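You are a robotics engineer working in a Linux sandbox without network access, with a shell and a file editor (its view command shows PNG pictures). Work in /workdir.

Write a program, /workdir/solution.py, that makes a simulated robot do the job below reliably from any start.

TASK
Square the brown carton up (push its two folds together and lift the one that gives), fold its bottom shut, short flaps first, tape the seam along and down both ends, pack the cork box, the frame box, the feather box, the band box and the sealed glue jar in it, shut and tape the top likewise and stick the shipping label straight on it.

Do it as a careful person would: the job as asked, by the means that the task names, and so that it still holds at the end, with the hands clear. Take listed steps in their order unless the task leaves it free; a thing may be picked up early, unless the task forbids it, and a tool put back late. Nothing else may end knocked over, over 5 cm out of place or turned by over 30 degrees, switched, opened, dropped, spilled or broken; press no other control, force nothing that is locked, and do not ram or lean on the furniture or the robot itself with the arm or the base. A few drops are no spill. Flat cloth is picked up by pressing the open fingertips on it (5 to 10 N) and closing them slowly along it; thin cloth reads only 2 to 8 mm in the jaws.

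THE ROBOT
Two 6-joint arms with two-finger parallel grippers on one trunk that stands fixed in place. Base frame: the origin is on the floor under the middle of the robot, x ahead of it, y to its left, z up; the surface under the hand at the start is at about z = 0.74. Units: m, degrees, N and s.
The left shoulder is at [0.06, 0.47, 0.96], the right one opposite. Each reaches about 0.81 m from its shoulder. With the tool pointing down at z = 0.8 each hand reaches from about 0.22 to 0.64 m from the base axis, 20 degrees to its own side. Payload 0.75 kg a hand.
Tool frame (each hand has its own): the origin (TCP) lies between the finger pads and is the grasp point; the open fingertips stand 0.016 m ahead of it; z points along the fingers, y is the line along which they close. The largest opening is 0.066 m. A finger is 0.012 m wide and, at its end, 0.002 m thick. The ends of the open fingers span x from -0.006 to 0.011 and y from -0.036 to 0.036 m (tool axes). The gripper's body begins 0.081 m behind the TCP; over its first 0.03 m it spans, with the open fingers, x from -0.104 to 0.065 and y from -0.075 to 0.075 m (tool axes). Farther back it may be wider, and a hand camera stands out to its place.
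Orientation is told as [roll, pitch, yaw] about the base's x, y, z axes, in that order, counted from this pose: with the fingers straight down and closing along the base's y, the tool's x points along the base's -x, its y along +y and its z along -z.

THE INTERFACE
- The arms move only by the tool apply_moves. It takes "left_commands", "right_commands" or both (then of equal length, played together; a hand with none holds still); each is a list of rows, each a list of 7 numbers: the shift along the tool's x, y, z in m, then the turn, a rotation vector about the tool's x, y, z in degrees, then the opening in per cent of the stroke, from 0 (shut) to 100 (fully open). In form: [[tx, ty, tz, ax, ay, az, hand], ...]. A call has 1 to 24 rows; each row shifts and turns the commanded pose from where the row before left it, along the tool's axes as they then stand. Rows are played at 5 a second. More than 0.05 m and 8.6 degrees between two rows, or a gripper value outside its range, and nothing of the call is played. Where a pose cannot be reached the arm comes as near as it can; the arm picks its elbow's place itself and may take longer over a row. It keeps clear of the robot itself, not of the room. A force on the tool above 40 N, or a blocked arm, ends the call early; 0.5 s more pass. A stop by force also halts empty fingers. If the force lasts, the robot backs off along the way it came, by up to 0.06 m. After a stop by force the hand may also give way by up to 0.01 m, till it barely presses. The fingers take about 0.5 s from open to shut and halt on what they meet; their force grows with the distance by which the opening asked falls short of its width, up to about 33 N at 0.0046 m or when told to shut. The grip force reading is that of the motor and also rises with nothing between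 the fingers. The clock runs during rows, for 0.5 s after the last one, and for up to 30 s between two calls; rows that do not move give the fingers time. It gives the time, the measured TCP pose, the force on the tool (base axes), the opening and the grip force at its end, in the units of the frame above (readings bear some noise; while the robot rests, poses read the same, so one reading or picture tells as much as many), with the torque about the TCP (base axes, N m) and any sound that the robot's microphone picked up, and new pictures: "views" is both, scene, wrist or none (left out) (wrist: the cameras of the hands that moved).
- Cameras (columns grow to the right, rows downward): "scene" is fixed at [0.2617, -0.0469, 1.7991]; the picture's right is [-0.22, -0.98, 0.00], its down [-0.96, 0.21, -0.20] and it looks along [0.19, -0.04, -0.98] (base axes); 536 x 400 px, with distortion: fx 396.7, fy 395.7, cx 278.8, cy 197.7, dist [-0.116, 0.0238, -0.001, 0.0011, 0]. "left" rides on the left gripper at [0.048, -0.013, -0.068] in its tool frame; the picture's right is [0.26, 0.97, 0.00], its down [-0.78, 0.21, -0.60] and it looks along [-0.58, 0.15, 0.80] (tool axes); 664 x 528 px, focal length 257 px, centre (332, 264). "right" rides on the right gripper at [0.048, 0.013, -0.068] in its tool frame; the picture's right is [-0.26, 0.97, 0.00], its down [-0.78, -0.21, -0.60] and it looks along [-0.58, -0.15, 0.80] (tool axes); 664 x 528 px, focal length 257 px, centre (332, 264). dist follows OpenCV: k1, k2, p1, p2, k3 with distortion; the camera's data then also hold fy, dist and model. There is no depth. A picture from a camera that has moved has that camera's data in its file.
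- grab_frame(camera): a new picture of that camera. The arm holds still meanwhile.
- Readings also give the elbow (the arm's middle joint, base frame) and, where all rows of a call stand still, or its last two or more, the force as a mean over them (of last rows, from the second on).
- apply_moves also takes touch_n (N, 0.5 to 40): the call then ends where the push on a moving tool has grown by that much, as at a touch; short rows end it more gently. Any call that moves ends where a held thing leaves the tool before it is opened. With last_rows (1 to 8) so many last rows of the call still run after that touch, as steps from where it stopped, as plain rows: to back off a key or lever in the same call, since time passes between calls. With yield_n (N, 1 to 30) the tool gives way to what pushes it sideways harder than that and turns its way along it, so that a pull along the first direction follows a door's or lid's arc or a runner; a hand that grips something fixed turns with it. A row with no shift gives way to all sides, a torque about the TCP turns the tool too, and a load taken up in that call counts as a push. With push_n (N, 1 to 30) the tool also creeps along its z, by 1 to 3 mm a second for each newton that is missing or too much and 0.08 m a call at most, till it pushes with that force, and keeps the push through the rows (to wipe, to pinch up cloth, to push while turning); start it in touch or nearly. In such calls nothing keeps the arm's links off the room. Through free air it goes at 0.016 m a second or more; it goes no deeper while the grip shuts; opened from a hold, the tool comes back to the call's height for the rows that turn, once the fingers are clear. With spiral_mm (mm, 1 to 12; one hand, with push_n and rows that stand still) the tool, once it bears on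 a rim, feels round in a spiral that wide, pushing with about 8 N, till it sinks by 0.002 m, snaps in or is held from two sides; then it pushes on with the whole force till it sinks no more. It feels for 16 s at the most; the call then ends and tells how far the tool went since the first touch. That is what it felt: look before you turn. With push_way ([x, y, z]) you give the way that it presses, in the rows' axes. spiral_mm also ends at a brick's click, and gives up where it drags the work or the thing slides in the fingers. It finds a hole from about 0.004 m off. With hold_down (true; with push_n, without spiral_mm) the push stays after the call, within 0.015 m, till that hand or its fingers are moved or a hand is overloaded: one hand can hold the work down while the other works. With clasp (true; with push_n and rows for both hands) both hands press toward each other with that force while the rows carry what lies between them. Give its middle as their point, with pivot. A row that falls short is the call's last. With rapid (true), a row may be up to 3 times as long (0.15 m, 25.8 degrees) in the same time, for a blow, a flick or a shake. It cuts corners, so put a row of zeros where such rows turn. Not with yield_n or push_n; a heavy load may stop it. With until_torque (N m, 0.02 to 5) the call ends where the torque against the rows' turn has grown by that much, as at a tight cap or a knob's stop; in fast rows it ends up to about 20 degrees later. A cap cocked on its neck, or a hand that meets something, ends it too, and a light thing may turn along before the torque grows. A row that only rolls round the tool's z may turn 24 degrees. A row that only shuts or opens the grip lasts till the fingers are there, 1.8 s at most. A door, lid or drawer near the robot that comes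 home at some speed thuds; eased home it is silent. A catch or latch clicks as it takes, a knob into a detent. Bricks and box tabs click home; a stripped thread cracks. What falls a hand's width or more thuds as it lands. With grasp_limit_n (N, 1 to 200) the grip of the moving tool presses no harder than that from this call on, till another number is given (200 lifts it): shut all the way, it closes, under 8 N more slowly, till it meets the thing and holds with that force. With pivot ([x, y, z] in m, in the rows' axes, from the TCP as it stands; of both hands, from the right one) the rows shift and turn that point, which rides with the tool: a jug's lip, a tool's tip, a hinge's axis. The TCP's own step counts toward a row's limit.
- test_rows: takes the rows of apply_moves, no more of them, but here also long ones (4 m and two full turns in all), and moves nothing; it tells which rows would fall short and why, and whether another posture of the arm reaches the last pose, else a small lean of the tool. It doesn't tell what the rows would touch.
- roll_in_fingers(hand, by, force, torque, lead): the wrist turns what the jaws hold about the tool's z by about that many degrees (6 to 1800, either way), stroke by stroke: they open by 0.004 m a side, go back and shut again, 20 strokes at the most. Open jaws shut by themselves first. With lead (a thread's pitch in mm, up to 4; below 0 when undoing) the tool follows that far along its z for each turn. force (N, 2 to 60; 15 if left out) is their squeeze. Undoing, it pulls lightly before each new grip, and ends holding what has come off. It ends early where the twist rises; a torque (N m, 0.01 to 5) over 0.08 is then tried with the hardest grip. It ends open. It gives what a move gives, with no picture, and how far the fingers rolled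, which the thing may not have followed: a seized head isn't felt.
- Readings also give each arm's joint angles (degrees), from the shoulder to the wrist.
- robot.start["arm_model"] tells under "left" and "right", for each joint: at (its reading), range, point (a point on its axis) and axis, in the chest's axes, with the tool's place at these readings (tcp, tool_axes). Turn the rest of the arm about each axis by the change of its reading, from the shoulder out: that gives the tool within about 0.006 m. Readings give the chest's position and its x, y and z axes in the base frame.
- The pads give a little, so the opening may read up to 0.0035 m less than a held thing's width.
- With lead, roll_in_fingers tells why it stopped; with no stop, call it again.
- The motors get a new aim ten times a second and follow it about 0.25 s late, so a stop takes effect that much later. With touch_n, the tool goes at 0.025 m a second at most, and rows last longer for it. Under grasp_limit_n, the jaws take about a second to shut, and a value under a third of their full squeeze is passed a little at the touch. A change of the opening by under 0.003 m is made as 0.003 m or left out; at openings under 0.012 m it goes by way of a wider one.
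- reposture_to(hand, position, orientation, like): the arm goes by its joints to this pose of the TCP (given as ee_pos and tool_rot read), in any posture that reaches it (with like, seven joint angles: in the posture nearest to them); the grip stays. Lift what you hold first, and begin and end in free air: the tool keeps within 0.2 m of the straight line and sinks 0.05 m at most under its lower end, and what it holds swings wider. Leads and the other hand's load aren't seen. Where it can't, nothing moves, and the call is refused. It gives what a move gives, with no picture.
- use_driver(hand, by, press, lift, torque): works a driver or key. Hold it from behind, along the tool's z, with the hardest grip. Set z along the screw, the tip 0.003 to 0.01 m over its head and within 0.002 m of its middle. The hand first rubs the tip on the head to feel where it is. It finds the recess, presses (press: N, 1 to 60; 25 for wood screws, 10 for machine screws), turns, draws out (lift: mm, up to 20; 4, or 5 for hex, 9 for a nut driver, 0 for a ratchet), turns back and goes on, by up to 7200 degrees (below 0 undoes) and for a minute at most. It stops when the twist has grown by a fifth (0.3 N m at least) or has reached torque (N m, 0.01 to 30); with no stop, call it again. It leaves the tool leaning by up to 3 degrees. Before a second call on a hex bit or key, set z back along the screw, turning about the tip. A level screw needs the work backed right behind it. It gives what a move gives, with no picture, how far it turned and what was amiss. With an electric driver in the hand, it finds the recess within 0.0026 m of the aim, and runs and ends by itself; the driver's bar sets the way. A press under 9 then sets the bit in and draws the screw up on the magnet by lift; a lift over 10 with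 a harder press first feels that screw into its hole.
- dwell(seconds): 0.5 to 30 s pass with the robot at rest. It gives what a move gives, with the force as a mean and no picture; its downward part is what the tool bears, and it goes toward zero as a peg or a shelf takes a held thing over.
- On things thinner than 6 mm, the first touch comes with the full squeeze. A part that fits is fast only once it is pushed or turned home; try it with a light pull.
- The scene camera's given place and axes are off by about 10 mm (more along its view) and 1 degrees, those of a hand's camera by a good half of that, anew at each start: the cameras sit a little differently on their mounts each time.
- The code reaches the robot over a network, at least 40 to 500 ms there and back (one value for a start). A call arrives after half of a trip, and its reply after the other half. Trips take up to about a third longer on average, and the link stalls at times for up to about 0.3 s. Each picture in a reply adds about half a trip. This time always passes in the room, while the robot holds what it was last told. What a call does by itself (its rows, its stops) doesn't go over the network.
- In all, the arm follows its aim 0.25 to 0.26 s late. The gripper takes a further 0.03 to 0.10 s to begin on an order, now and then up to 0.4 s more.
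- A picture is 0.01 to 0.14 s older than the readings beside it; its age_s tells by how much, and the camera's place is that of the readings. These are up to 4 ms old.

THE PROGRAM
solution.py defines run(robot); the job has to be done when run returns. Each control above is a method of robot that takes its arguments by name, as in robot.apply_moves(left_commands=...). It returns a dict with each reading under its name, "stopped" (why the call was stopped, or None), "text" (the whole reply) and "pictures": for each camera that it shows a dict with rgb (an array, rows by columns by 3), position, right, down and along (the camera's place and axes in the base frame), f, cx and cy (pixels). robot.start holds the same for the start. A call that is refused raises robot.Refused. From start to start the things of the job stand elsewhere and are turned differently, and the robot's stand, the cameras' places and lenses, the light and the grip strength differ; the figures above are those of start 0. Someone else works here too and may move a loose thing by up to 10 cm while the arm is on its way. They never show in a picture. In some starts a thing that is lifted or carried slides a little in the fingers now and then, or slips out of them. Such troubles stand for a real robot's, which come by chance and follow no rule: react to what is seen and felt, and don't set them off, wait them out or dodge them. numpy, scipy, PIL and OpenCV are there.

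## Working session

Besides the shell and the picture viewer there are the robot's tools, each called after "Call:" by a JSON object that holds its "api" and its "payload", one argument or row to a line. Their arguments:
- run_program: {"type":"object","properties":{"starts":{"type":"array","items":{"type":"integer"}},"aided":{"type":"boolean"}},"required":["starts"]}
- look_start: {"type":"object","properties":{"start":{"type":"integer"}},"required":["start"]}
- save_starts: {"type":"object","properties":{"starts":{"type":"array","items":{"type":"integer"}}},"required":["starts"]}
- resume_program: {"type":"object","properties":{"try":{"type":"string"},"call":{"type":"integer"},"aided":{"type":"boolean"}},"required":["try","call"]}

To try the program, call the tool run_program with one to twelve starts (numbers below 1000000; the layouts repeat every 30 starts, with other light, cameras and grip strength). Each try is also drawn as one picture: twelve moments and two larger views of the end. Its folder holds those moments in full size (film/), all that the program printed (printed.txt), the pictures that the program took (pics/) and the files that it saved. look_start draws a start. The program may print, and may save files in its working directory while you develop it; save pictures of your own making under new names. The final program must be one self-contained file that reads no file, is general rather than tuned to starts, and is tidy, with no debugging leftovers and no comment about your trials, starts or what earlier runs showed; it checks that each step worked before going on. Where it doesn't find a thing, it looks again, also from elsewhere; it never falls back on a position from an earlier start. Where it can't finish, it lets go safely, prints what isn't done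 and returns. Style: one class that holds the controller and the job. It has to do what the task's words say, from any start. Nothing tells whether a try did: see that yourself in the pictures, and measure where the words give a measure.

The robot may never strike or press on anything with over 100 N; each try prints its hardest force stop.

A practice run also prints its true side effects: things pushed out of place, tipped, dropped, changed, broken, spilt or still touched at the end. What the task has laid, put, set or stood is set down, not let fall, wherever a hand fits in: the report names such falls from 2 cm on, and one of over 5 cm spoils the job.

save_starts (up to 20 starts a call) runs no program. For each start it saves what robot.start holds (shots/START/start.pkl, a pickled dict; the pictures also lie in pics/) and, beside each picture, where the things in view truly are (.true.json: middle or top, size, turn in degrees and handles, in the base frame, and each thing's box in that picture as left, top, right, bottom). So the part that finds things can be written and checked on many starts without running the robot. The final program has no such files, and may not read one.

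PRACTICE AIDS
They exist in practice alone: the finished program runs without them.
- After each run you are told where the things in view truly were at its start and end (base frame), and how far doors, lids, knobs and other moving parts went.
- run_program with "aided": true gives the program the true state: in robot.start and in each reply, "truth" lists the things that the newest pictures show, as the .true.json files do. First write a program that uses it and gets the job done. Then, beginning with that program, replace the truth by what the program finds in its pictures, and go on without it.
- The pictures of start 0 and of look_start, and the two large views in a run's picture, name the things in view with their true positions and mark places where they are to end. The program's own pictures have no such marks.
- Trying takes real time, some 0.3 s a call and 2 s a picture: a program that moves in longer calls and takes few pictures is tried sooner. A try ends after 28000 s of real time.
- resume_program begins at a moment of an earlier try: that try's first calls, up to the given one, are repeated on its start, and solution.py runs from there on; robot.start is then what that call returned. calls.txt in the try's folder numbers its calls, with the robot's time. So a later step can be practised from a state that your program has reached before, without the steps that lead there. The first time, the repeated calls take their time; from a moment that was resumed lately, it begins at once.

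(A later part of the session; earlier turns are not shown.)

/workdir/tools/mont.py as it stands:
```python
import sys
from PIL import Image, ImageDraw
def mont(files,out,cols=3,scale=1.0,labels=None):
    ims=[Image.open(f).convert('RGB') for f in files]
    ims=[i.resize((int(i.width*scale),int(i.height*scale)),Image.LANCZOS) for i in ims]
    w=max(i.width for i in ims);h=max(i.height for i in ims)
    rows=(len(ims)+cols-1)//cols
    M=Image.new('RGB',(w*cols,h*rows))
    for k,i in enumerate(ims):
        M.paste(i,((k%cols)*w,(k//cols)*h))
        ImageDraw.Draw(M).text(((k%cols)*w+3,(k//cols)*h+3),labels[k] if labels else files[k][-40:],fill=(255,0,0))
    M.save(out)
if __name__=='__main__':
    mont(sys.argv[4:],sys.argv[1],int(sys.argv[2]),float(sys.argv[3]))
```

```bash
cd /workdir; cat tools/lib.py
```

```text
import json, pickle, re
import numpy as np
from scipy.spatial.transform import Rotation as Rot
from PIL import Image
np.set_printoptions(precision=4, suppress=True, linewidth=220)
R0=np.diag([-1.,1,-1])
RT=np.array([[0,0,1.],[0,1,0],[-1,0,0]])
Z=np.array([0,0,1.]); X=np.array([1.,0,0]); Y=np.array([0,1.,0])
L,R_='left','right'
def rpy(*r): return Rot.from_euler('xyz',np.ravel(r),degrees=True).as_matrix()@R0
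def to_rpy(R): return Rot.from_matrix(R@R0).as_euler('xyz',degrees=True)
def unit(v):
    v=np.asarray(v,float); return v/np.linalg.norm(v)
def rot(axis,deg):
    a=unit(axis); t=np.radians(deg); K=np.array([[0,-a[2],a[1]],[a[2],0,-a[0]],[-a[1],a[0],0]])
    return np.eye(3)+np.sin(t)*K+(1-np.cos(t))*K@K
def rvec(R): return np.degrees(Rot.from_matrix(R).as_rotvec())
def hd(deg): return np.array([np.cos(np.radians(deg)),np.sin(np.radians(deg)),0])
def frame(z,y):
    z=unit(z); y=unit(y-z*(y@z)); return np.column_stack([np.cross(y,z),y,z])
def V(*a): return np.array(a,float)
LIM=np.array([[-175,175],[-104,70],[2,178],[-175,175],[-105,126],[-175,175]],float)
UP,FO,TO,OFF=0.30585,0.3,0.1997,11.228
def shoulder(h): return V(0.06,0.47 if h==L else -0.47,0.96)
def fk(h,q,full=False):
    s=-1 if h==L else 1
    A=rot(Z,s*q[0]); e=shoulder(h)+A@rot(Y,q[1]+OFF)@Z*UP
    B=A@rot(Y,q[1]+q[2]-90); w=e+B@X*FO
    R=B@rot(X,s*q[3])@rot(Y,q[4])@rot(X,s*q[5])@RT
    p=w+R[:,2]*TO
    return (p,R,e,w) if full else (p,R)
def ik_all(h,p,R):
    s=-1 if h==L else 1
    d=p-R[:,2]*TO-shoulder(h); r=np.hypot(d[0],d[1]); D=np.linalg.norm(d)
    c=(UP**2+FO**2-D*D)/(2*UP*FO)
    if abs(c)>=1: return []
    psi=np.degrees(np.arctan2(d[1],d[0]))
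    a=np.degrees(np.arctan2(r,d[2])-np.arccos((UP**2+D*D-FO**2)/(2*UP*D)))
    q2=a-OFF; q3=180-np.degrees(np.arccos(c))+OFF
    M=(rot(Z,psi)@rot(Y,q2+q3-90)).T@R@RT.T
    out=[]
    for k in (1,-1):
        q5=k*np.degrees(np.arccos(np.clip(M[0,0],-1,1)))
        q4=np.degrees(np.arctan2(k*M[1,0],-k*M[2,0])); q6=np.degrees(np.arctan2(k*M[0,1],k*M[0,2]))
        out.append(V(s*psi,q2,q3,s*q4,q5,s*q6))
    return out
def margin(q): return min((q-LIM[:,0]).min(),(LIM[:,1]-q).min())
def ik(h,p,R,near):
    c=[]
    for q in ik_all(h,p,R):
        for i in (3,5): q[i]+=360*np.round((near[i]-q[i])/360)
        c.append(q)
    return min(c,key=lambda q:np.abs(q-near).sum()) if c else None
def line(a,b,v=0.04,w=8,n=None):
    rv=rvec(a[1].T@b[1]); an=np.linalg.norm(rv)
    n=n or max(1,int(np.ceil(max(np.linalg.norm(b[0]-a[0])/v,an/w))))
    return [(a[0]+(b[0]-a[0])*i/n,a[1]@Rot.from_rotvec(np.radians(rv)*i/n).as_matrix()) for i in range(1,n+1)]
OFFS={0:{L:V(0.03,-0.12,0.11,0.8,-1.84,-3.85),R_:V(-0.79,-0.02,-0.75,1.28,0.96,-1.07)},
 7:{L:V(0.16,-0.16,0.06,-0.17,1.08,1.14),R_:V(0.13,-0.47,0.1,-0.7,1.33,1.65)},
 10:{L:V(0.78,0.33,0.07,-2.01,-1.52,-1.77),R_:V(0.34,0.52,-0.07,-1.44,-0.54,1.57)}}
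DB=V(0.15,1.0,0.42,0.2,0.3,0.25)
def sag(h,q):
    p,R,e,w=fk(h,q,True); r=np.hypot(*((w+p)/2-shoulder(h))[:2])
    return V(-0.2,-0.1+2.7*(r-.4),0.25,0.55,0.1,-0.2)
def dband(h,q,m=0):
    p,R,e,w=fk(h,q,True); r=np.hypot(*((w+p)/2-shoulder(h))[:2])
    return V(.1,.9+1.8*(r-.4)+.05*m,.35,.3,.35,.15)
DRY=False; KJ=V(3.3,4.6,6,1.1,3,.35)
class B:
    def __init__(s,robot,start=0,state=None):
        s.r=robot; s.last=robot.start; s.T={}; s.n=0; s.verbose=True; s.off=OFFS[start]; s.shift={0:V(.0047,-.0027,.002),7:V(-.0032,-.0012,.001),10:V(.0019,.0008,-.004)}[start]; s.log={}; s.hist=[]
        s.raw={h:s.rawpose(h) for h in (L,R_)}
        s.qc={h:s.q(h) for h in (L,R_)}; s.dir={h:np.zeros(6) for h in (L,R_)}
        s.cmd={h:s.pose(h) for h in (L,R_)}
        s.grip={h:100. for h in (L,R_)}; s.force={h:np.zeros(3) for h in (L,R_)}; s.f0=dict(s.force); s.fat={h:V(0,0,0.016) for h in (L,R_)}; s.load={}; s.bias={h:np.zeros(6) for h in (L,R_)}
        if state: s.__dict__.update(pickle.loads(state))
        s.take(robot.start)
    def sync(s):
        for h in (L,R_):
            s.take(s.r.reposture_to(hand=h,position=list(map(float,s.raw[h][0])),orientation=list(map(float,to_rpy(s.raw[h][1]))),like=s.last[h+'_joint angles'])); s.mark()
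    def save(s): pickle.dump((s.log,s.hist),open('log.pkl','wb'))
    def mark(s):
        s.n+=1; s.log[s.n]=pickle.dumps({k:v for k,v in s.__dict__.items() if k not in('r','last','log','hist')})
    def take(s,r):
        if 'time_s' in r: s.last=r
        for t in r.get('truth') or []:
            t['t']=s.last['time_s']
            for k in ('centre','top','pivot','handles'):
                if k in t: t[k]=(np.array(t[k])+s.shift).round(4).tolist()
            s.T[t['name'].replace('brown carton ','')]=t
    def rawpose(s,h): return np.array(s.last[h+'_ee_pos'],float), rpy(s.last[h+'_tool_rot'])
    def pose(s,h): return fk(h,s.q(h))
    def q(s,h): return np.delete(np.array(s.last[h+'_joint angles'],float),2)+s.off[h]
    def F(s,h): return np.array(s.last[h+'_ft_force'])
    def play(s,paths,tag='',**kw):
        n=max(len(p) for p in paths.values()); views=kw.pop('views',None)
        worst=(0,); fo={}; steps=[]; prev=dict(s.raw); qc=dict(s.qc); dr=dict(s.dir); gr=dict(s.grip)
        for k in range(n):
            st={}
            for h,P in paths.items():
                t=P[min(k,len(P)-1)]; q=ik(h,t[0],t[1],qc[h])
                if q is None or margin(q)<1.5: raise RuntimeError(f'unreachable {tag} {h} row {k} {t[0]} {q}')
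                qp=qc[h]; qc[h]=q
                if len(t)>2: gr[h]=t[2]
                F=t[3] if len(t)>3 else s.f0[h]+(s.force[h]-s.f0[h])*(k+1)/n; W=np.r_[F,np.cross(t[1]@s.fat[h],F)]; fo[h]=F
                if h in s.load: m,at=s.load[h]; W=W+np.r_[m*Z,np.cross(t[1]@at,m*Z)]
                dq=jac(h,q).T@W/KJ if W.any() else 0*KJ; dr[h]=np.clip(dr[h]+(q-qp+dq-s.__dict__.setdefault('dq',{}).get(h,0))/0.15,-1,1); s.dq[h]=dq
                st[h]=fk(h,q-s.off[h]+dband(h,q,3*(h in s.load))*dr[h]-sag(h,q)+dq+s.bias[h])
            if DRY:
                A,C=spheres(L,qc[L],gr[L]),np.vstack([spheres(R_,qc[R_],gr[R_])]+([gun_spheres(s,*fk(R_,qc[R_]))] if R_ in s.load else [])); w=[(round((np.linalg.norm(A[:,None,:3]-C[None,:,:3],axis=2)-A[:,None,3]-C[None,:,3]).min()-0.012,3),'hands')]
                w+=[clear(h,qc[h],gr[h],things(s))+(h,) for h in paths]; worst=min([worst]+w)
            m=max(len(line(prev[h],st[h],0.049,8.5)) for h in st)
            for j in range(m):
                steps.append({h:(line(prev[h],st[h],n=m)[j],paths[h][min(k,len(paths[h])-1)][:2],qc[h],dr[h],gr[h]) for h in st})
            prev.update(st)
        if worst[0]<0: print('ERR clearance',s.n+1,worst)
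        i=0; s.f0.update(fo); s.force.update(fo)
        while i<len(steps):
            args={h+'_commands':[] for h in paths}
            for st in steps[i:i+24]:
                for h,(t,c,q,d,g) in st.items():
                    p0,Ra=s.raw[h]; args[h+'_commands'].append([*map(float,Ra.T@(t[0]-p0)),*map(float,rvec(Ra.T@t[1])),float(g)])
                    s.raw[h],s.cmd[h],s.qc[h],s.dir[h],s.grip[h]=t,c,q,d,g
            if views and i+24>=len(steps): args['views']=views
            s.take(s.r.apply_moves(**args,**kw)); s.mark()
            s.hist.append((s.n,tag,{k:v for k,v in s.last.items() if k!='pictures'},dict(s.cmd)))
            x=[l for l in s.last['text'].split('\n') if not l.startswith(('time_s','left_','right_','chest','left joints allow','right joints allow'))]
            if x: print('NOTE',s.n,[l[:250] for l in x])
            if 'out of reach' in s.last['text']: raise RuntimeError('short')
            if 'held thing' in (s.last['stopped'] or ''):
                i+=int(re.search(r'row (\d+)',s.last['text']).group(1))-1; s.raw.update({h:s.rawpose(h) for h in s.raw}); s.n-=1; s.mark(); continue
            if s.last['stopped']: break
            i+=24
        for h in paths: s.show(h,tag)
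        if s.last['stopped']: raise RuntimeError('STOP '+s.last['stopped'])
        return s.last
    def show(s,h,tag=''):
        if not s.verbose: return
        pm,Rm=s.pose(h); p,R=s.cmd[h]; f=lambda v,n=0:','.join(f'{x:.{n}f}' for x in v)
        print(f"#{s.n} {tag} {h[0]} p {f(pm*1e3)} e {f((pm-p)*1e3)} r {f(rvec(Rm@R.T),1)} F {f(s.F(h))} g {s.last[h+'_grip_width']*1e3:.1f} q {f(s.q(h))}")
    def go(s,h,p=None,R=None,g=None,v=0.03,w=7,tag='',n=None,**kw):
        if g is not None: s.grip[h]=g
        t=(s.cmd[h][0] if p is None else np.array(p,float), s.cmd[h][1] if R is None else R)
        return s.play({h:ease(s.cmd[h],line(s.cmd[h],t,v,w,n))},tag,**kw)
    def by(s,h,d,**kw): return s.go(h,s.cmd[h][0]+np.array(d,float),**kw)
    def jpath(s,h,p,R,flip=None):
        q0=s.qc[h]
        c=[q for q in ik_all(h,np.array(p,float),R) if margin(q)>1.5 and (flip is None or (q[4]<0)==flip)]
        if not c: raise RuntimeError(f'no ik {h} {p} {ik_all(h,np.array(p,float),R)}')
        q1=min(c,key=lambda q:np.abs(q-q0).sum())
        for n in range(1,200):
            P=[fk(h,q0+(q1-q0)*i/n) for i in range(n+1)]
            if np.abs(q1-q0).max()/n<12 and all(np.linalg.norm(a[0]-b[0])<0.04 and np.linalg.norm(rvec(a[1].T@b[1]))<8 for a,b in zip(P,P[1:])): return ease(P[0],P[1:])
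    def jgo(s,h,p,R,g=None,flip=False,tag='',**kw):
        if g is not None: s.grip[h]=g
        return s.play({h:s.jpath(h,p,R,flip)},tag,**kw)
    def hold(s,h,g=None,n=3,**kw):
        if g is not None: s.grip[h]=g
        return s.play({h:[s.cmd[h]]*n},**kw)
    def pic(s,cam):
        r=s.r.grab_frame(camera=cam); s.take(r); s.mark()
        return r
    def joints(s):
        T={k:t for k,t in s.T.items() if t['t']==s.last['time_s']}
        f=lambda v:','.join('%.0f'%(x*1e3) for x in v)
        print('   J',' '.join(''.join(w[0] for w in k.split())+'=%.0f'%t['now'] for k,t in sorted(T.items()) if abs(t.get('now',0))>0.6), *[f"{k[:5]} {f(t.get('centre',t.get('top')))} y{t['yaw']:.0f} t{t.get('tilt','')}" for k,t in T.items() if k in(globals().get('WATCH') or ('inside',))])
def ease(a,P):
    """split the last step so that the hand slows down"""
    a=P[-2] if len(P)>1 else a; b=P[-1]
    if np.linalg.norm(b[0]-a[0])<0.008 and np.linalg.norm(rvec(a[1].T@b[1]))<2: return P
    m=line(a,b,n=20); return P[:-1]+[m[11],m[17],b]
def run(robot):
    b=B(robot,globals().get('START',0),globals().get('STATE'))
    try: main(b)
    except Exception as e:
        import traceback; print('ERR',repr(e)[:300],[f.lineno for f in traceback.extract_tb(e.__traceback__)])
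    b.save(); print(' '*2500)
MP={L:V(0.0479,-0.0124,-0.0686),R_:V(0.0477,0.012,-0.0676)}
def _m(r,d,a):
    U,_,Vt=np.linalg.svd(np.column_stack([r,d,a])); return U@Vt
MR={L:_m([0.256,0.967,0],[-0.776,0.206,-0.597],[-0.577,0.153,0.802]),R_:_m([-0.256,0.967,0],[-0.776,-0.206,-0.597],[-0.577,-0.153,0.802])}
def view_pose(h,cam,tg,q0,pix=(0,-0.35),zmin=0.83):
    """best reachable tool pose with camera at cam and target at normalized pixel pix"""
    best=None; a=unit(V(*tg)-V(*cam)); r=unit(MR[h]@V(pix[0],pix[1],1))
    Rb=Rot.align_vectors([a],[r])[0].as_matrix()
    for k in range(0,360,15):
        R=rot(a,k)@Rb; p=V(*cam)-R@MP[h]
        pts=[p+R@V(*v) for v in [(0,.036,.016),(0,-.036,.016),(-.115,0,-.09),(.065,0,-.07),(0,.075,-.08),(0,-.075,-.08),(0,0,-.23)]]
        if min(x[2] for x in pts)<zmin: continue
        for q in ik_all(h,p,R):
            if margin(q)>6 and abs(q[4])>15:
                c=np.abs(q-q0).sum()
                if best is None or c<best[0]: best=(c,p,R)
    return best and best[1:]
def tip(p,R,y=0.0,x=0.004): return V(*p)-R@V(x,y,0.016),R
def down(d,deg): return unit(d)*np.cos(np.radians(deg))-Z*np.sin(np.radians(deg))
def chain(a,way,v=0.01,w=4):
    P=[]
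    for t in way: P+=line(a,t,v,w); a=t
    return P
def flat(b):
    t=b.T['inside']; u=hd(t['yaw']); c=V(*t['top'])+0.045*np.cross(Z,u); c[2]=0.74+b.shift[2]
    return c,u,np.cross(Z,u)
def look(b,n=1): 
    v=b.verbose; b.verbose=False; b.play({h:[b.cmd[h]]*n for h in b.cmd},views='both'); b.verbose=v; print('look',b.n); b.joints()
def jac(h,q):
    p,R=fk(h,q); J=np.zeros((6,6))
    for j in range(6):
        p1,R1=fk(h,q+0.01*np.eye(6)[j]); J[:,j]=np.r_[p1-p,np.radians(rvec(R1@R.T))]/np.radians(0.01)
    return J
GC=V(-0.1405,0.0495,0); GH=V(-0.2295,0.0315,0)
def gun_true(b,near):
    """true pose (roller centre, axes a b c) of the gun from the truth, nearest to the axes 'near'"""
    t=b.T['red tape gun']; c=V(*t['centre']); d=unit(V(*t['handles'][0])-c)
    R1=Rot.align_vectors([d],[near@unit(GH-GC)])[0].as_matrix()@near
    def cost(k):
        G=rot(d,k)@R1
        return (np.degrees(np.arccos(G[2,2]))-t['tilt'])**2+0.002*k*k
    G=rot(d,min(np.arange(-60,60,.5),key=cost))@R1
    return c-G@GC,G
def gun_axes(t,lam):
    a=-Z*np.cos(np.radians(lam))-t*np.sin(np.radians(lam)); c=np.cross(Z,t)
    return np.column_stack([a,np.cross(c,a),c])
def gtool(b,P,G): return V(*P)+G@b.gp,G@b.gR
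def gshow(b,tag=''):
    p,R=b.pose(R_); G=R@b.gR.T; P=p-G@b.gp; Gc=b.cmd[R_][1]@b.gR.T; Pc=b.cmd[R_][0]-Gc@b.gp
    Pt,Gt=gun_true(b,G); f=lambda v:','.join('%.0f'%x for x in v)
    print(b.n,tag,'cmd',f(Pc*1e3),'meas-cmd',f((P-Pc)*1e3),'true-meas',f((Pt-P)*1e3),'slip',f(rvec(G.T@Gt)),'dq',f(b.q(R_)-b.qc[R_]),'F',f(b.F(R_)),'M',b.last['right_moment'],'g %.1f'%(b.last['right_grip_width']*1e3),'' if b.T['red tape gun']['t']==b.last['time_s'] else 'OLD')
def gun_pick(b,a0=-0.186,el=50,dz=-0.009):
    t=b.T['red tape gun']; G=rot(Z,t['yaw']); P=V(*t['centre'])-G@GC
    b.gp=V(a0,0.033,dz); b.gR=frame(down(X,el),-Y); b.gun0=(P,G)
    p,R=gtool(b,P,G)
    b.jgo(R_,p+0.09*Z,R,g=70,flip=None); b.go(R_,p+0.02*Z,v=0.015); trim(b,R_); b.go(R_,p,v=0.005); b.hold(R_,0,4)
    b.load[R_]=(3,b.gR.T@(V(-0.12,0.05,0)-b.gp)); b.by(R_,0.05*Z,v=0.01); b.by(R_,0.2*Z,views='scene'); gshow(b); b.fat[R_]=b.gR.T@-b.gp
def gun_put(b):
    p,R=gtool(b,*b.gun0); b.jgo(R_,p+0.2*Z,R,flip=None); b.go(R_,p+0.02*Z); trim(b,R_); b.go(R_,p,v=0.005); del b.load[R_]; b.hold(R_,n=2); b.hold(R_,70,2); b.by(R_,0.1*Z); b.fat[R_]=V(0,0,0.016); b.bias[R_]*=0; del b.gp
def reach(h,p,R,near=None,m=6):
    c=[q for q in ik_all(h,p,R) if margin(q)>m and q[2]>30 and q[4]>8]
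    return c[0] if c else None
def grasp_R(h,p,yaw,q0):
    best=None
    for t in range(-45,46,5):
        for k in (0,180):
            R=rot(hd(yaw+90),t)@rpy(0,0,yaw+k); q=reach(h,p,R); q2=reach(h,p+0.08*Z,R)
            if q is None or q2 is None: continue
            c=abs(t)+0.05*abs(q[5])+0.5*max(0,70-q[2])
            if best is None or c<best[0]: best=(c,R)
    return best[1]
def move_good(b,h,name,to,dyaw=0):
    p0=None
    for i in range(3):
        t=b.T[name]; p=V(*t['centre']); p[2]=0.74+b.shift[2]+0.021
        if p0 is not None and np.linalg.norm(p-p0)<0.003: break
        R=grasp_R(h,p,t['yaw'],b.q(h)); b.jgo(h,p+0.06*Z,R,g=100,views='wrist'); p0=p
    b.go(h,p,v=0.015); b.hold(h,0,2,grasp_limit_n=12); b.by(h,0.08*Z)
    b.go(h,V(*to,p[2]+0.08),rot(Z,dyaw)@R); b.by(h,-0.08*Z,v=0.015); b.hold(h,100,2,grasp_limit_n=200); b.by(h,0.08*Z)
def tippos(b,h,y=0,x=0.004):
    p,R=b.pose(h); return p+R@V(x,y,0.016)
def hand_spheres(g):
    o=0.033*g/100; S=[]
    for s in (1,-1):
        for d,r,xs in ((.012,.004,(.0,.009)),(.025,.007,(-.001,.011)),(.04,.01,(-.003,.015)),(.06,.013,(-.008,.02)),(.08,.013,(-.006,.01))):
            S+=[(x,s*(o+r),.016-d,r) for x in xs]
    S+=[(x,y,-.092,.016) for y in np.linspace(-.062,.062,7) for x in (-.01,.01)]
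    S+=[(.055,0,-.082,.022),(-.05,0,-.13,.018)]+[(x,y,z,.02) for x,z in((-.1,-.115),(-.08,-.128),(-.105,-.135)) for y in (-.008,.008)]
    S+=[(-.008,0,z,.036) for z in (-.125,-.16,-.2)]
    return np.array(S)
def spheres(h,q,g):
    p,R,e,w=fk(h,q,True); S=hand_spheres(g)
    return np.vstack([np.c_[p+S[:,:3]@R.T,S[:,3]],np.c_[np.linspace(w,e,8),np.full(8,.04)]])
def sdist(S,box):
    c,R,half=box; d=np.abs((S[:,:3]-c)@R)-half
    return (np.linalg.norm(np.maximum(d,0),axis=1)+np.minimum(d.max(1),0)-S[:,3]).min()
GOODS=['cork box','frame box','feather box','band box','sealed glue jar']
def things(b,skip=()):
    O={k:(V(*t['centre']),rot(Z,t['yaw']),V(*t['size'])/2) for k,t in b.T.items() if k in GOODS+['label feeder','shipping label','red tape gun'] and k not in skip and not (k=='red tape gun' and hasattr(b,'gp'))}
    O['base']=(V(0,0,0.8),np.eye(3),V(.187,.6,.035)); O['leaflet']=(V(.82,-.25,.87),np.eye(3),V(.1,.2,.14))
    return O
def clear(h,q,g,O,zt=0.742):
    S=spheres(h,q,g); d={k:sdist(S,o) for k,o in O.items()}; d['table']=(S[20:,2]-S[20:,3]).min()-zt
    k=min(d,key=d.get); return round(d[k],3),k
def chk(b,h,p,R,g,O=None):
    O=O or things(b)
    return [(q.round(),clear(h,q,g,O)) for q in ik_all(h,p,R) if margin(q)>2]
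def ang(b):
    k=max([k for k in('left wall','right wall','back wall') if k in b.T],key=lambda k:b.T[k]['t']); a=b.T[k]['now']
    return 180-a if k=='back wall' else a

def carton(b):
    """box centre and axes (u length, n to the top, w front->back) from the truth"""
    t0=max(t['t'] for k,t in b.T.items() if 'flap' in k); a=np.radians(ang(b)); d=V(np.cos(a),0,np.sin(a)); o=V(np.sin(a),0,-np.cos(a))
    W={'front':-.075*d-.00175*Z,'back':.075*d+.00175*Z,'left':-.105*X-.00175*o,'right':.105*X+.00175*o}; A=[];P=[]
    for k,t in b.T.items():
        if t['t']!=t0: continue
        w=k.split()
        if k=='brown carton': A.append(W['front']); P.append(t['centre'])
        elif w[-1]=='wall': A.append(W[w[0]]); P.append(t['centre'])
        elif w[-1]=='flap': A.append(W[w[0]]+Y*(.0505 if w[0] in('front','back') else .047)*(1 if w[1]=='top' else -1)); P.append(t['pivot'])
    A=np.array(A);P=np.array(P); R=Rot.align_vectors(P-P.mean(0),A-A.mean(0))[0].as_matrix()
    return P.mean(0)-R@A.mean(0),R[:,0],R[:,1],R[:,2]
def cshow(b,tag=''):
    C,u,n,w=carton(b); f=lambda v:','.join('%.0f'%x for x in v)
    print(b.n,tag,'C',f(C*1e3),'yaw %.0f nz %.0f'%(np.degrees(np.arctan2(u[1],u[0])),np.degrees(np.arcsin(n[2]))),'sq %.0f'%ang(b),
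      ' '.join(k[0]+k.split()[1][0]+'=%.0f'%t['now'] for k,t in sorted(b.T.items(),key=lambda x:x[0].split()[1:2]) if 'flap' in k and t['t']==b.last['time_s'] and abs(t['now'])>1),'FL',f(b.F(L)),'FR',f(b.F(R_)))
def clook(b,tag='',views='both'):
    b.play({h:[b.cmd[h]] for h in b.cmd},views=views); cshow(b,f'look {tag}')
def both(b,a,c,v=0.02,w=6,**kw):
    P={L:line(b.cmd[L],a,v,w),R_:line(b.cmd[R_],c,v,w)}; n=max(map(len,P.values()))
    return b.play({L:line(b.cmd[L],a,n=n),R_:line(b.cmd[R_],c,n=n)},**kw)
def score(b,h,path,O=None,g=50):
    """worst margin of a path (about degrees), best of the two wrist branches"""
    best=(-99,False)
    for k in (0,1):
        m=99; prev=None
        for t in path:
            Q=ik_all(h,t[0],t[1])
            if not Q: return (-99,False)
            q=Q[k]; m=min(m,margin(q),(q[2]-25)*0.7,abs(q[4])*1.5-8)
            if prev is not None and np.abs(q-prev).max()>150: m=-50
            prev=q
            if O: m=min(m,clear(h,q,g,O)[0]*1000)
        best=max(best,(m-3*k-0.01*np.abs(ik_all(h,*path[0][:2])[k]-b.qc[h]).sum(),bool(k)))
    return best
def pick(b,h,fam,O=None,g=50):
    S={k:score(b,h,P,O,g) for k,P in fam.items()}; k=max(S,key=S.get); print('pick',h,k,'%.0f'%S[k][0],S[k][1]); return k,S[k][1]
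def level(b):
    C,u,n,w=carton(b); u=unit(u*V(1,1,0)); n=Z*np.sign(n[2]); return C,u,n,np.cross(u,n)
def press(b,h,F,n=5,**kw):
    b.force[h]=V(*F); return b.hold(h,n=n,**kw)
def gun_spheres(b,p,R):
    G=R@b.gR.T; P=p-G@b.gp
    S=[(0,0,c,.0125) for c in (-.015,0,.015)]+[(-.107+.03*np.cos(a),.0595+.03*np.sin(a),0,.03) for a in np.arange(0,6.2,.78)]+[(a,.0315,0,.014) for a in np.arange(-.28,-.15,.02)]
    S=np.array(S); return np.c_[P+S[:,:3]@G.T,S[:,3]]
def gun_fix(b):
    p,R=b.pose(R_); Pt,Gt=gun_true(b,R@b.gR.T); b.gp=Gt.T@(p-Pt); b.gR=Gt.T@R
def trim(b,h):
    b.bias[h]=b.bias[h]+b.qc[h]-b.q(h); b.hold(h,n=2)

def flap_pt(C,d,half,hz,a,r,off):
    e=Z*np.cos(np.radians(a))+d*np.sin(np.radians(a)); o=Z*np.sin(np.radians(a))-d*np.cos(np.radians(a))
    return C-half*d+hz*Z+r*e+off*o
def long_flaps(b,C,t):
    c=np.cross(Z,t)
    Rl=frame(down(-t,57),c); Rr=frame(down(-c,52),-Z)
    al=lambda a,r,s,y: tip(flap_pt(C,c,.0767,.0505,a,r,.002)+s*t,Rl,y=y)
    k,f=pick(b,L,{k:[tip(C+.08*Z+x*c,frame(down(-t,57),k*c)) for x in (-.07,0)] for k in (1,-1)}); Rl=frame(down(-t,57),k*c); yl=-0.033*k
    k,fr=pick(b,R_,{k:[tip(C+.08*Z+x*c,frame(down(-c,52),k*Z)) for x in (.12,.04)] for k in (1,-1)}); Rr=frame(down(-c,52),k*Z)
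    ar=lambda a,r: tip(flap_pt(C,-c,.0767,.0505,a,r,.002)-0.0*t,Rr,y=0.033*k)
    b.jgo(L,*al(0,.11,0,0),g=60,flip=f); b.jgo(R_,*ar(-25,.062),g=100,flip=fr); b.go(L,*al(0,.03,0,0),v=0.015); b.hold(L,0,2); b.go(R_,*ar(-15,.062))
    for a0 in (-10,15,40,65):
        b.play({R_:[ar(a,np.interp(a,(30,90),(0.062,.052))) for a in np.arange(a0+5,a0+26,5)]}); cshow(b,a0+25)
    press(b,R_,-10*Z-3*c); clook(b)
    b.hold(L,40,2); b.go(L,*al(0,.05,.055,0),v=.015); b.go(L,*al(-5,.062,.055,yl),g=100,v=.01)
    for a0 in (-10,15,40,65):
        b.play({L:[al(a,np.interp(a,(40,90),(0.062,.044)),.055,yl) for a in np.arange(a0+5,a0+26,5)]}); cshow(b,a0+25)
    press(b,L,-18*Z); clook(b)
    press(b,R_,0*Z); b.by(R_,0.04*Z+0.04*c); b.by(R_,0.05*Z+0.08*c); clook(b)
def tape(b,C,t,l0=-45,l1=72):
    T=C+0.0523*Z; c=np.cross(Z,t); E=0.1085; r=0.0125
    at=lambda s,z,lam,y=0: gtool(b,T+s*t+z*Z+y*c,gun_axes(t,lam))
    def same():
        if np.linalg.norm(carton(b)[0]-C)>0.012 and not DRY: raise RuntimeError('carton moved')
    k,f=pick(b,R_,{0:[at(-.13,-.04,l0),at(-.1,0,-10),at(-.1,0,10),at(.1,0,10),at(.12,-.06,l1)]})
    b.jgo(R_,*at(-E-0.03,0.04,0,0.1),flip=f); b.go(R_,*at(-E-0.025,-0.035,l0)); trim(b,R_); clook(b,views='scene'); gshow(b)
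    b.go(R_,*at(-E-r,-0.035,l0),v=0.003); gshow(b)
    for F in (4,7,10,12): press(b,R_,F*t); gshow(b,F)
    cshow(b); b.go(R_,*at(-E-r,-0.002,l0),v=0.003); gshow(b); b.force[R_]=0*t; b.go(R_,*at(-E-r,0.004,l0),n=4); gshow(b); b.go(R_,*at(-E-r,0.025,0),v=0.005); b.go(R_,*at(-0.097,0.022,6),v=0.005); b.go(R_,*at(-0.097,r,6),v=0.003); gshow(b)
    press(b,R_,-16*Z); gshow(b); b.go(R_,*at(-0.04,r,6),v=0.005); gshow(b); clook(b); same()
    press(b,L,0*Z); b.by(L,0.03*Z+0.03*t); b.by(L,-0.2*c); Rl=frame(down(rot(Z,35)@c,45),np.cross(Z,rot(Z,35)@c))
    b.go(R_,*at(0.08,r,10),v=0.006); gshow(b); cshow(b)
    p=T-0.066*c-0.0*t; b.jgo(L,*tip(p+0.03*Z+0.1*Y,Rl),g=0); b.go(L,*tip(p+0.02*Z,Rl)); b.go(L,*tip(p,Rl),v=0.005); press(b,L,-20*Z); clook(b); same()
    b.force[R_]=-9*Z; b.go(R_,*at(0.101,r,10),v=0.003); gshow(b); press(b,R_,0*Z); b.go(R_,*at(E+r+.012,r+.005,l1),w=5); b.go(R_,*at(E+r+.008,-0.007,l1),v=0.004); trim(b,R_); b.go(R_,*at(E+r,-0.008,l1),v=0.003); gshow(b)
    for F in (4,7,10): press(b,R_,-F*t); gshow(b,F)
    for z in (-0.03,-0.058): b.go(R_,*at(E+r,z,l1),v=0.003); gshow(b); cshow(b)
    press(b,R_,-3*t)
    for l in (55,45,40,35,30):
        b.go(R_,*at(E+r,-0.058,l),w=3); gshow(b,l)
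        if 'snap' in b.last['text']: break
    b.force[R_]=0*Z; b.by(R_,0.03*t); b.by(R_,0.08*Z); press(b,L,0*Z); b.by(L,0.04*Z-0.08*c); clook(b)
```

Call:
{"api": "resume_program", "payload": {
  "try": "057_start0",
  "call": 243,
  "aided": true
}}

```text
start 0: the program ran to its end; ended at 654 s after 66 calls; force stops 0; side effects: none; picture: runs/060_start0/film.png
truly, at the start (base frame, m): brown carton middle [0.39, -0.174, 0.742], turned -68.0 degrees; cork box middle [0.325, 0.031, 0.753], turned 174.0 degrees; brown carton inside top [0.348, -0.191, 0.818], turned -68.0 degrees; frame box middle [0.448, 0.032, 0.76], turned 171.0 degrees; feather box middle [0.336, 0.216, 0.755], turned 150.0 degrees; band box middle [0.481, 0.24, 0.754], turned 179.0 degrees; sealed glue jar middle [0.467, 0.149, 0.759], turned -27.0 degrees; shipping label middle [0.568, 0.125, 0.815], turned -110.0 degrees; brown carton left bottom flap middle [0.3, -0.178, 0.748], turned to 0.0 degrees (shut 90.0, open 0.0); brown carton left wall middle [0.378, -0.146, 0.748], turned to 2.0 degrees (shut 90.0, open 0.0); brown carton front bottom flap middle [0.307, -0.208, 0.742], turned to 0.0 degrees (shut 90.0, open 0.0); brown carton left top flap middle [0.457, -0.115, 0.748], turned to 0.0 degrees (shut 90.0, open 0.0); brown carton front top flap middle [0.472, -0.141, 0.742], turned to 0.0 degrees (shut 90.0, open 0.0); brown carton back bottom flap middle [0.363, -0.347, 0.751], turned to 0.0 degrees (shut 90.0, open 0.0); brown carton back wall middle [0.446, -0.313, 0.751], turned to 178.0 degrees (shut 90.0, open 0.0); label feeder middle [0.593, 0.116, 0.777], turned -110.0 degrees
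truly, at the end (base frame, m): brown carton middle [0.452, 0.013, 0.866], turned 150.0 degrees; cork box middle [0.315, 0.128, 0.753], turned 159.0 degrees; brown carton inside top [0.414, -0.053, 0.911], turned 150.0 degrees; frame box middle [0.393, 0.291, 0.76], turned 172.0 degrees; feather box middle [0.336, 0.216, 0.755], turned 150.0 degrees; band box middle [0.481, 0.24, 0.754], turned 179.0 degrees; sealed glue jar middle [0.467, 0.149, 0.759], turned -27.0 degrees; shipping label middle [0.568, 0.125, 0.815], turned -110.0 degrees; brown carton left wall middle [0.504, -0.105, 0.866], turned to 87.7 degrees (shut 90.0, open 0.0); brown carton left bottom flap middle [0.471, -0.085, 0.911], turned to 93.6 degrees (shut 90.0, open 0.0); brown carton back bottom flap middle [0.389, -0.084, 0.917], turned to 90.2 degrees (shut 90.0, open 0.0); brown carton back wall middle [0.37, -0.117, 0.866], turned to 92.3 degrees (shut 90.0, open 0.0); brown carton left top flap middle [0.504, -0.105, 0.782], turned to -0.7 degrees (shut 90.0, open 0.0); brown carton front bottom flap middle [0.433, -0.02, 0.917], turned to 90.4 degrees (shut 90.0, open 0.0); brown carton back top flap middle [0.37, -0.116, 0.778], turned to 0.1 degrees (shut 90.0, open 0.0); brown carton right bottom flap middle [0.351, -0.018, 0.913], turned to 90.9 degrees (shut 90.0, open 0.0)
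truly, parts that move: brown carton left bottom flap turns from 90 (shut) to 0 (open) degrees: 0 at the start, 0 to 93.8 on the way, 93.6 at the end; brown carton left wall turns from 90 (shut) to 0 (open) degrees: 2 at the start, 2 to 87.7 on the way, 87.7 at the end; brown carton front bottom flap turns from 90 (shut) to 0 (open) degrees: 0 at the start, 0 to 90.5 on the way, 90.4 at the end; brown carton left top flap turns from 90 (shut) to 0 (open) degrees: 0 at the start, -0.7 to 0 on the way, -0.7 at the end; brown carton front top flap turns from 90 (shut) to 0 (open) degrees: 0 at the start, 0 to 2.9 on the way, 1.8 at the end; brown carton back bottom flap turns from 90 (shut) to 0 (open) degrees: 0 at the start, 0 to 90.3 on the way, 90.2 at the end; brown carton back wall turns from 90 (shut) to 0 (open) degrees: 178 at the start, 92.3 to 178 on the way, 92.3 at the end; brown carton right bottom flap turns from 90 (shut) to 0 (open) degrees: 91 at the start, 90.9 to 91.3 on the way, 90.9 at the end
```

```bash
cd /workdir; tools/last.sh 170; cat tools/pics.sh; cat tools/mk.sh; cat tools/last.sh; ls runs/060_start0/pics | wc -l; head -c 600 solution.py | head -5; tail -20 solution.py | cut -c1-200
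```

```text
runs/060_start0
pick right 0 17 False
248 look  C 404,-78,868 yaw 154 nz -90 sq 88 lb=94 fb=90 bb=90 rb=91 FL -1,1,23 FR -10,-3,-6
248  cmd 523,-137,886 meas-cmd -0,-1,-1 true-meas 2,-10,4 slip -5,-1,-0 dq -0,0,-0,-0,0,0 F -10,-3,-6 M [-0.01, -0.15, -0.15] g 21.8
249  cmd 512,-132,886 meas-cmd 3,0,1 true-meas 7,1,4 slip 3,1,-0 dq 0,0,-0,-0,-0,0 F 16,4,-2 M [-0.07, 0.17, 0.08] g 21.8
250 4 cmd 512,-132,886 meas-cmd -3,6,1 true-meas 5,-2,4 slip -2,0,-0 dq 1,-0,0,0,-0,-0 F 14,5,-2 M [-0.05, -0.17, -0.09] g 21.8
251 7 cmd 512,-132,886 meas-cmd -4,4,-0 true-meas 7,3,4 slip 4,1,-0 dq 1,-0,0,0,0,-1 F 9,1,-6 M [-0.05, -0.54, -0.21] g 21.8
252 10 cmd 512,-132,886 meas-cmd -5,5,0 true-meas 13,11,4 slip 10,3,0 dq 1,-0,0,0,0,-2 F 16,2,-2 M [-0.48, -0.4, 0.22] g 21.8
NOTE 253 ['heard: rip']
253 12 cmd 512,-132,886 meas-cmd -4,5,0 true-meas 7,3,4 slip 4,1,0 dq 1,-0,0,0,0,-2 F 17,1,-2 M [-0.49, -0.53, 0.11] g 21.8
253  C 404,-78,868 yaw 154 nz -90 sq 88 lb=94 fb=90 bb=90 rb=91 FL -2,2,23 FR 17,1,-2
NOTE 254 ['heard: rip, rip']
254  cmd 512,-132,919 meas-cmd -6,8,1 true-meas 8,2,3 slip 4,1,0 dq 1,-0,-0,0,0,-2 F -4,-4,-5 M [-0.19, -0.59, -0.01] g 21.8
255  cmd 512,-132,925 meas-cmd -1,-1,-1 true-meas 4,-5,4 slip -2,-0,0 dq 0,-0,0,-0,0,-0 F -12,-5,-8 M [0.08, 0.03, 0.1] g 21.8
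258  cmd 491,-121,933 meas-cmd 1,0,1 true-meas 2,-2,5 slip -2,0,-0 dq 0,-0,0,-1,-0,1 F 10,6,-1 M [-0.11, 0.22, 0.09] g 21.8
259  cmd 491,-121,933 meas-cmd -0,-2,-4 true-meas 2,-4,5 slip -3,-0,-0 dq 0,0,1,-0,-0,-0 F 2,2,13 M [0.25, -0.18, -0.06] g 21.8
NOTE 260 ['heard: rip, rip']
260  cmd 440,-96,933 meas-cmd 3,-9,-4 true-meas 2,-3,5 slip -2,-0,-0 dq -0,-0,1,-1,-0,-1 F 7,4,8 M [-0.25, 0.19, 0.09] g 21.8
261 look  C 404,-77,868 yaw 154 nz -90 sq 88 lb=94 fb=90 bb=90 rb=91 FL 0,0,20 FR 7,5,8
NOTE 265 ['heard: rip, rip, rip, rip']
265  cmd 332,-43,933 meas-cmd 3,-7,-6 true-meas 0,-3,7 slip -2,-0,-1 dq -0,-0,1,-0,-0,-1 F 5,5,9 M [-0.16, 0.03, -0.03] g 21.8
265  C 403,-79,868 yaw 154 nz -90 sq 88 lb=94 fb=90 bb=90 rb=91 FL 6,-7,-0 FR 5,5,9
270 look  C 403,-79,868 yaw 154 nz -90 sq 88 lb=94 fb=90 bb=90 rb=91 ft=3 FL 7,-6,22 FR 5,5,7
NOTE 271 ['heard: rip']
271  cmd 313,-33,933 meas-cmd 1,-5,-6 true-meas 1,-3,7 slip -2,0,-0 dq -0,-0,1,-1,-0,0 F 0,1,-3 M [0.11, -0.06, 0.01] g 21.8
276  cmd 295,-25,913 meas-cmd -1,-0,0 true-meas -4,-0,4 slip -1,0,-0 dq 0,0,-0,0,0,-0 F -3,9,-7 M [0.1, 0.23, -0.22] g 21.8
NOTE 277 ['heard: rip']
277 4 cmd 295,-25,913 meas-cmd 1,-2,-1 true-meas -4,-1,4 slip -1,0,-0 dq -0,0,-0,0,0,0 F -4,8,-6 M [0.22, 0.47, 0.15] g 21.8
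278 7 cmd 295,-25,913 meas-cmd -1,-5,-4 true-meas -4,-0,5 slip -0,0,-0 dq -0,-0,0,1,0,1 F -5,7,-8 M [0.31, 0.53, 0.14] g 21.8
279 10 cmd 295,-25,913 meas-cmd -1,-6,-4 true-meas -5,0,2 slip -1,0,-1 dq -0,-0,0,1,1,1 F -8,12,-6 M [0.33, 0.78, 0.06] g 21.8
NOTE 280 ['heard: rip']
280  cmd 295,-25,891 meas-cmd 2,-5,-2 true-meas -8,-1,1 slip 1,-1,-2 dq -0,0,-0,1,1,1 F -7,3,-0 M [0.31, 0.62, -0.37] g 21.8
280  C 403,-79,868 yaw 154 nz -90 sq 88 lb=94 fb=90 bb=90 rb=91 ft=3 FL 8,-6,23 FR -7,3,-0
NOTE 281 ['heard: rip']
281  cmd 295,-25,863 meas-cmd 2,-5,-3 true-meas -7,-1,2 slip 1,-1,-1 dq -1,0,-0,1,1,1 F -6,4,-1 M [0.28, 0.55, -0.36] g 21.8
281  C 403,-79,868 yaw 154 nz -90 sq 88 lb=94 fb=90 bb=90 rb=91 ft=3 FL 7,-6,24 FR -6,4,-1
283 55 cmd 295,-25,863 meas-cmd 2,-2,-1 true-meas -7,-1,3 slip 0,-1,-2 dq -0,0,0,0,0,1 F -2,8,-6 M [0.23, 0.1, -0.13] g 21.8
284 45 cmd 295,-25,863 meas-cmd 0,-2,0 true-meas -5,-1,5 slip 0,-0,-1 dq -0,-0,-0,0,1,1 F -2,8,-6 M [0.2, 0.12, -0.14] g 21.8
285 40 cmd 295,-25,863 meas-cmd -0,-0,1 true-meas -6,-1,6 slip -0,-0,-1 dq 0,0,-0,-0,1,1 F -1,8,-5 M [0.06, 0.13, -0.15] g 21.8
286 35 cmd 295,-25,863 meas-cmd -2,2,1 true-meas -5,-3,7 slip 0,-1,-1 dq 0,-0,-0,-0,0,2 F -0,10,-5 M [0.25, 0.22, -0.19] g 21.8
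NOTE 287 ['heard: snap']
287 30 cmd 295,-25,863 meas-cmd -4,3,1 true-meas -5,-1,7 slip -0,-0,-2 dq 0,-0,-0,0,0,1 F -2,8,-4 M [0.09, 0.38, -0.33] g 21.8
292 look  C 403,-79,868 yaw 154 nz -90 sq 88 lb=94 fb=90 bb=90 rb=91 ft=2 FL 7,-6,-2 FR 0,1,-8
306 look  C 416,-55,868 yaw 150 nz -90 sq 88 lb=94 fb=90 bb=90 rb=91 FL 5,-3,2 FR -1,-5,-0
309 look  C 416,-55,868 yaw 150 nz -90 sq 88 lb=94 fb=90 bb=90 rb=91 FL 6,-5,2 FR -10,-2,-0

290_scene.png 295_scene.png 308_left.png 308_right.png 308_scene.png 317_left.png 317_right.png 317_scene.png 340_left.png 340_right.png 340_scene.png 355_left.png 355_right.png 355_scene.png 358_left.png 358_right.png 358_scene.png #!/bin/bash
# pics.sh cols scale [grep pattern] [sed range]
cd /workdir; d=${RUN:-$(ls -d runs/* | tail -1)}; python3 tools/mont.py tmp/a.png $1 $2 $(ls $d/pics/*.png | grep -v 000_ | grep -E "${3:-png}" | sed -n "${4:-p}")
#!/bin/bash
# mk.sh exp.py [run call]
cd /workdir; cat tools/lib.py $1 > solution.py
if [ -n "$2" ]; then python3 -c "
import pickle
print('STATE=',repr(pickle.load(open('runs/$2/log.pkl','rb'))[0][$3]))" >> solution.py; fi
python3 -m py_compile solution.py
python3 tools/dry.py $2 $3
#!/bin/bash
cd /workdir; d=$(ls -d runs/* | tail -1); echo $d; sed 's/ *$//' $d/printed.txt | cut -c1-${1:-220}; ls $d/pics | grep png | tr '\n' ' '
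34
import json, pickle, re
import numpy as np
from scipy.spatial.transform import Rotation as Rot
from PIL import Image
np.set_printoptions(precision=4, suppress=True, linewidth=220)
    cshow(b); b.go(R_,*at(-E-r,-0.002,l0),v=0.003); gshow(b); b.force[R_]=0*t; b.go(R_,*at(-E-r,0.004,l0),n=4); gshow(b); b.go(R_,*at(-E-r,0.025,0),v=0.005); b.go(R_,*at(-0.097,0.022,6),v=0.005); b.go
    press(b,R_,-16*Z); gshow(b); b.go(R_,*at(-0.04,r,6),v=0.005); gshow(b); clook(b); same()
    press(b,L,0*Z); b.by(L,0.03*Z+0.03*t); b.by(L,-0.2*c); Rl=frame(down(rot(Z,35)@c,45),np.cross(Z,rot(Z,35)@c))
    b.go(R_,*at(0.08,r,10),v=0.006); gshow(b); cshow(b)
    p=T-0.066*c-0.0*t; b.jgo(L,*tip(p+0.03*Z+0.1*Y,Rl),g=0); b.go(L,*tip(p+0.02*Z,Rl)); b.go(L,*tip(p,Rl),v=0.005); press(b,L,-20*Z); clook(b); same()
    b.force[R_]=-9*Z; b.go(R_,*at(0.101,r,10),v=0.003); gshow(b); press(b,R_,0*Z); b.go(R_,*at(E+r+.012,r+.005,l1),w=5); b.go(R_,*at(E+r+.008,-0.007,l1),v=0.004); trim(b,R_); b.go(R_,*at(E+r,-0.008,l1
    for F in (4,7,10): press(b,R_,-F*t); gshow(b,F)
    for z in (-0.03,-0.058): b.go(R_,*at(E+r,z,l1),v=0.003); gshow(b); cshow(b)
    press(b,R_,-3*t)
    for l in (55,45,40,35,30):
        b.go(R_,*at(E+r,-0.058,l),w=3); gshow(b,l)
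        if 'snap' in b.last['text']: break
    b.force[R_]=0*Z; b.by(R_,0.03*t); b.by(R_,0.08*Z); press(b,L,0*Z); b.by(L,0.04*Z-0.08*c); clook(b)
def main(b):
    b.verbose=False
    C,u,n,w=level(b); tape(b,C,u,-15)
    b.by(R_,0.2*w); b.jgo(L,V(.3,.3,1.05),rpy(0,0,-40)); gun_put(b); T=C+0.0523*Z
    for s in (1,-1):
        b.jgo(R_,V(0.35,-0.4,1.05),rpy(0,0,0)); b.jgo(R_,*view_pose(R_,T+0.24*s*u+0.08*w+0.12*Z,T+0.09*s*u,b.q(R_),zmin=0.95,pix=(0,-0.55)),g=100,flip=None); clook(b)
STATE= b'\x80\x04\x95)\x1b\x00\x00\x00\x00\x00\x00}\x94(\x8c\x01T\x94}\x94(\x8c\x0cbrown carton\x94}\x94(\x8c\x04name\x94\x8c\x0cbrown carton\x94\x8c\x06centre\x94]\x94(G?\xdc4m\xc5\xd68\x86G\xbf\x85\
```

```bash
cd /workdir; tools/pics.sh 2 1 "340_scene|340_right|355_right|358_right"
```

```text
(no output)
```

View /workdir/tmp/a.png

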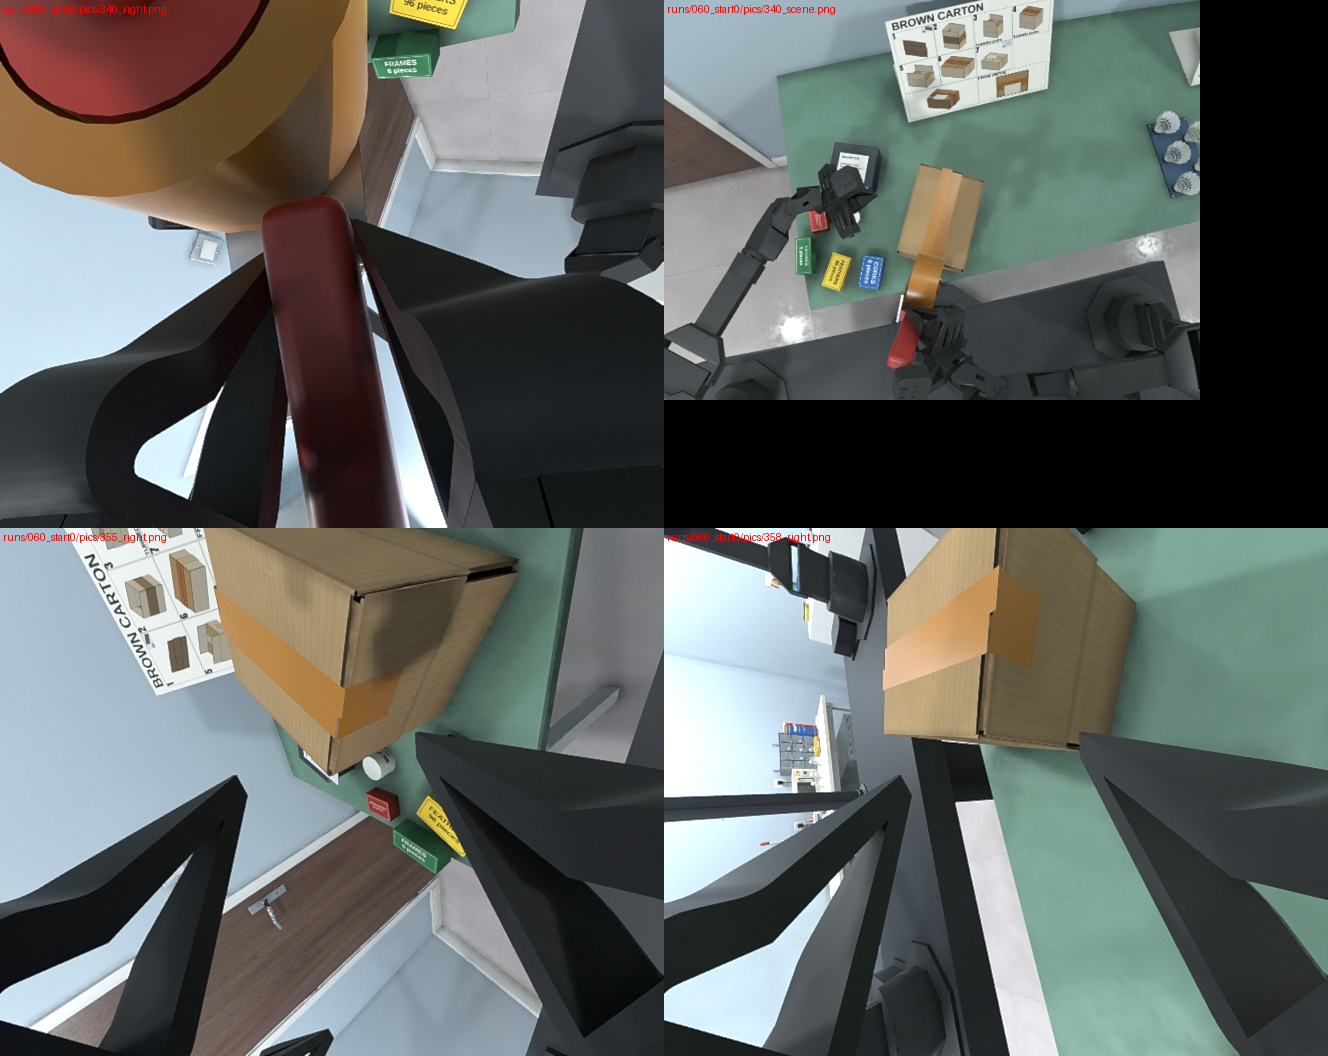

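```bash
cd /workdir; tail -3 runs/060_start0/calls.txt | cut -c1-150; python3 tools/crop.py 180,0,520,280 2 2 runs/060_start0/pics/355_right.png runs/060_start0/pics/358_right.png; cat tools/crop.py; cat tools/dry.py
```

```text
307 648.6 s apply_moves
308 653.1 s apply_moves
309 654.0 s apply_moves
import sys
from PIL import Image, ImageDraw
x0,y0,x1,y1=map(int,sys.argv[1].split(',')); cols=int(sys.argv[2]); sc=float(sys.argv[3]); fs=sys.argv[4:]
w,h=int((x1-x0)*sc),int((y1-y0)*sc); M=Image.new('RGB',(w*cols,h*((len(fs)+cols-1)//cols)))
for k,f in enumerate(fs):
    M.paste(Image.open(f).convert('RGB').crop((x0,y0,x1,y1)).resize((w,h),Image.LANCZOS),(k%cols*w,k//cols*h)); ImageDraw.Draw(M).text((k%cols*w+3,k//cols*h+3),f.split('/')[-1],fill=(255,0,0))
M.save('/workdir/tmp/a.png')
import sys,pickle,io,contextlib,os,copy
sys.path.insert(0,'/workdir'); import solution as S, numpy as np
run,call=(sys.argv[1],int(sys.argv[2])) if len(sys.argv)>2 else (None,0)
class Fake:
    class Refused(Exception): pass
    def __init__(s):
        if run: s.start=dict([r for n,t,r,c in pickle.load(open(f'/workdir/runs/{run}/log.pkl','rb'))[1] if n<=call][-1]); s.start['truth']=[]
        else:
            k=getattr(S,'START',0); s.start=pickle.load(open(f'/workdir/shots/{k}/start.pkl','rb')); sys.path.insert(0,'/workdir/tools'); import lay
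            s.start['truth']=list(lay.truth(k).values())+[{'name':'red tape gun','centre':[.476,-.519,.769],'yaw':13.,'size':[.3,.13,.058],'tilt':0,'handles':[[.389,-.557,.769]]}]
        s.cur=dict(s.start); s.cur['truth']=[]
        s.pose=pickle.loads(S.STATE)['raw'] if run else {h:(np.array(s.cur[h+'_ee_pos']),S.rpy(s.cur[h+'_tool_rot'])) for h in ('left','right')}
    def apply_moves(s,**k):
        s.cur=dict(s.cur)
        for h in s.pose:
            for r in k.get(h+'_commands',[]):
                p,R=s.pose[h]; s.pose[h]=p,R=p+R@r[:3],R@S.Rot.from_rotvec(np.radians(r[3:6])).as_matrix()
                q=S.ik(h,p,R,np.delete(s.cur[h+'_joint angles'],2)); s.cur[h+'_joint angles']=np.insert(q,2,0)
        s.cur['stopped']=None
        return s.cur
    def grab_frame(s,camera): return {'pictures':{camera:{'rgb':None}}}
S.DRY=True; os.chdir('/workdir/tmp'); f=io.StringIO()
with contextlib.redirect_stdout(f): S.run(Fake())
for l in f.getvalue().split('\n'):
    if l.startswith('ERR') or os.environ.get('V'): print('DRY',l.rstrip()[:250])
```

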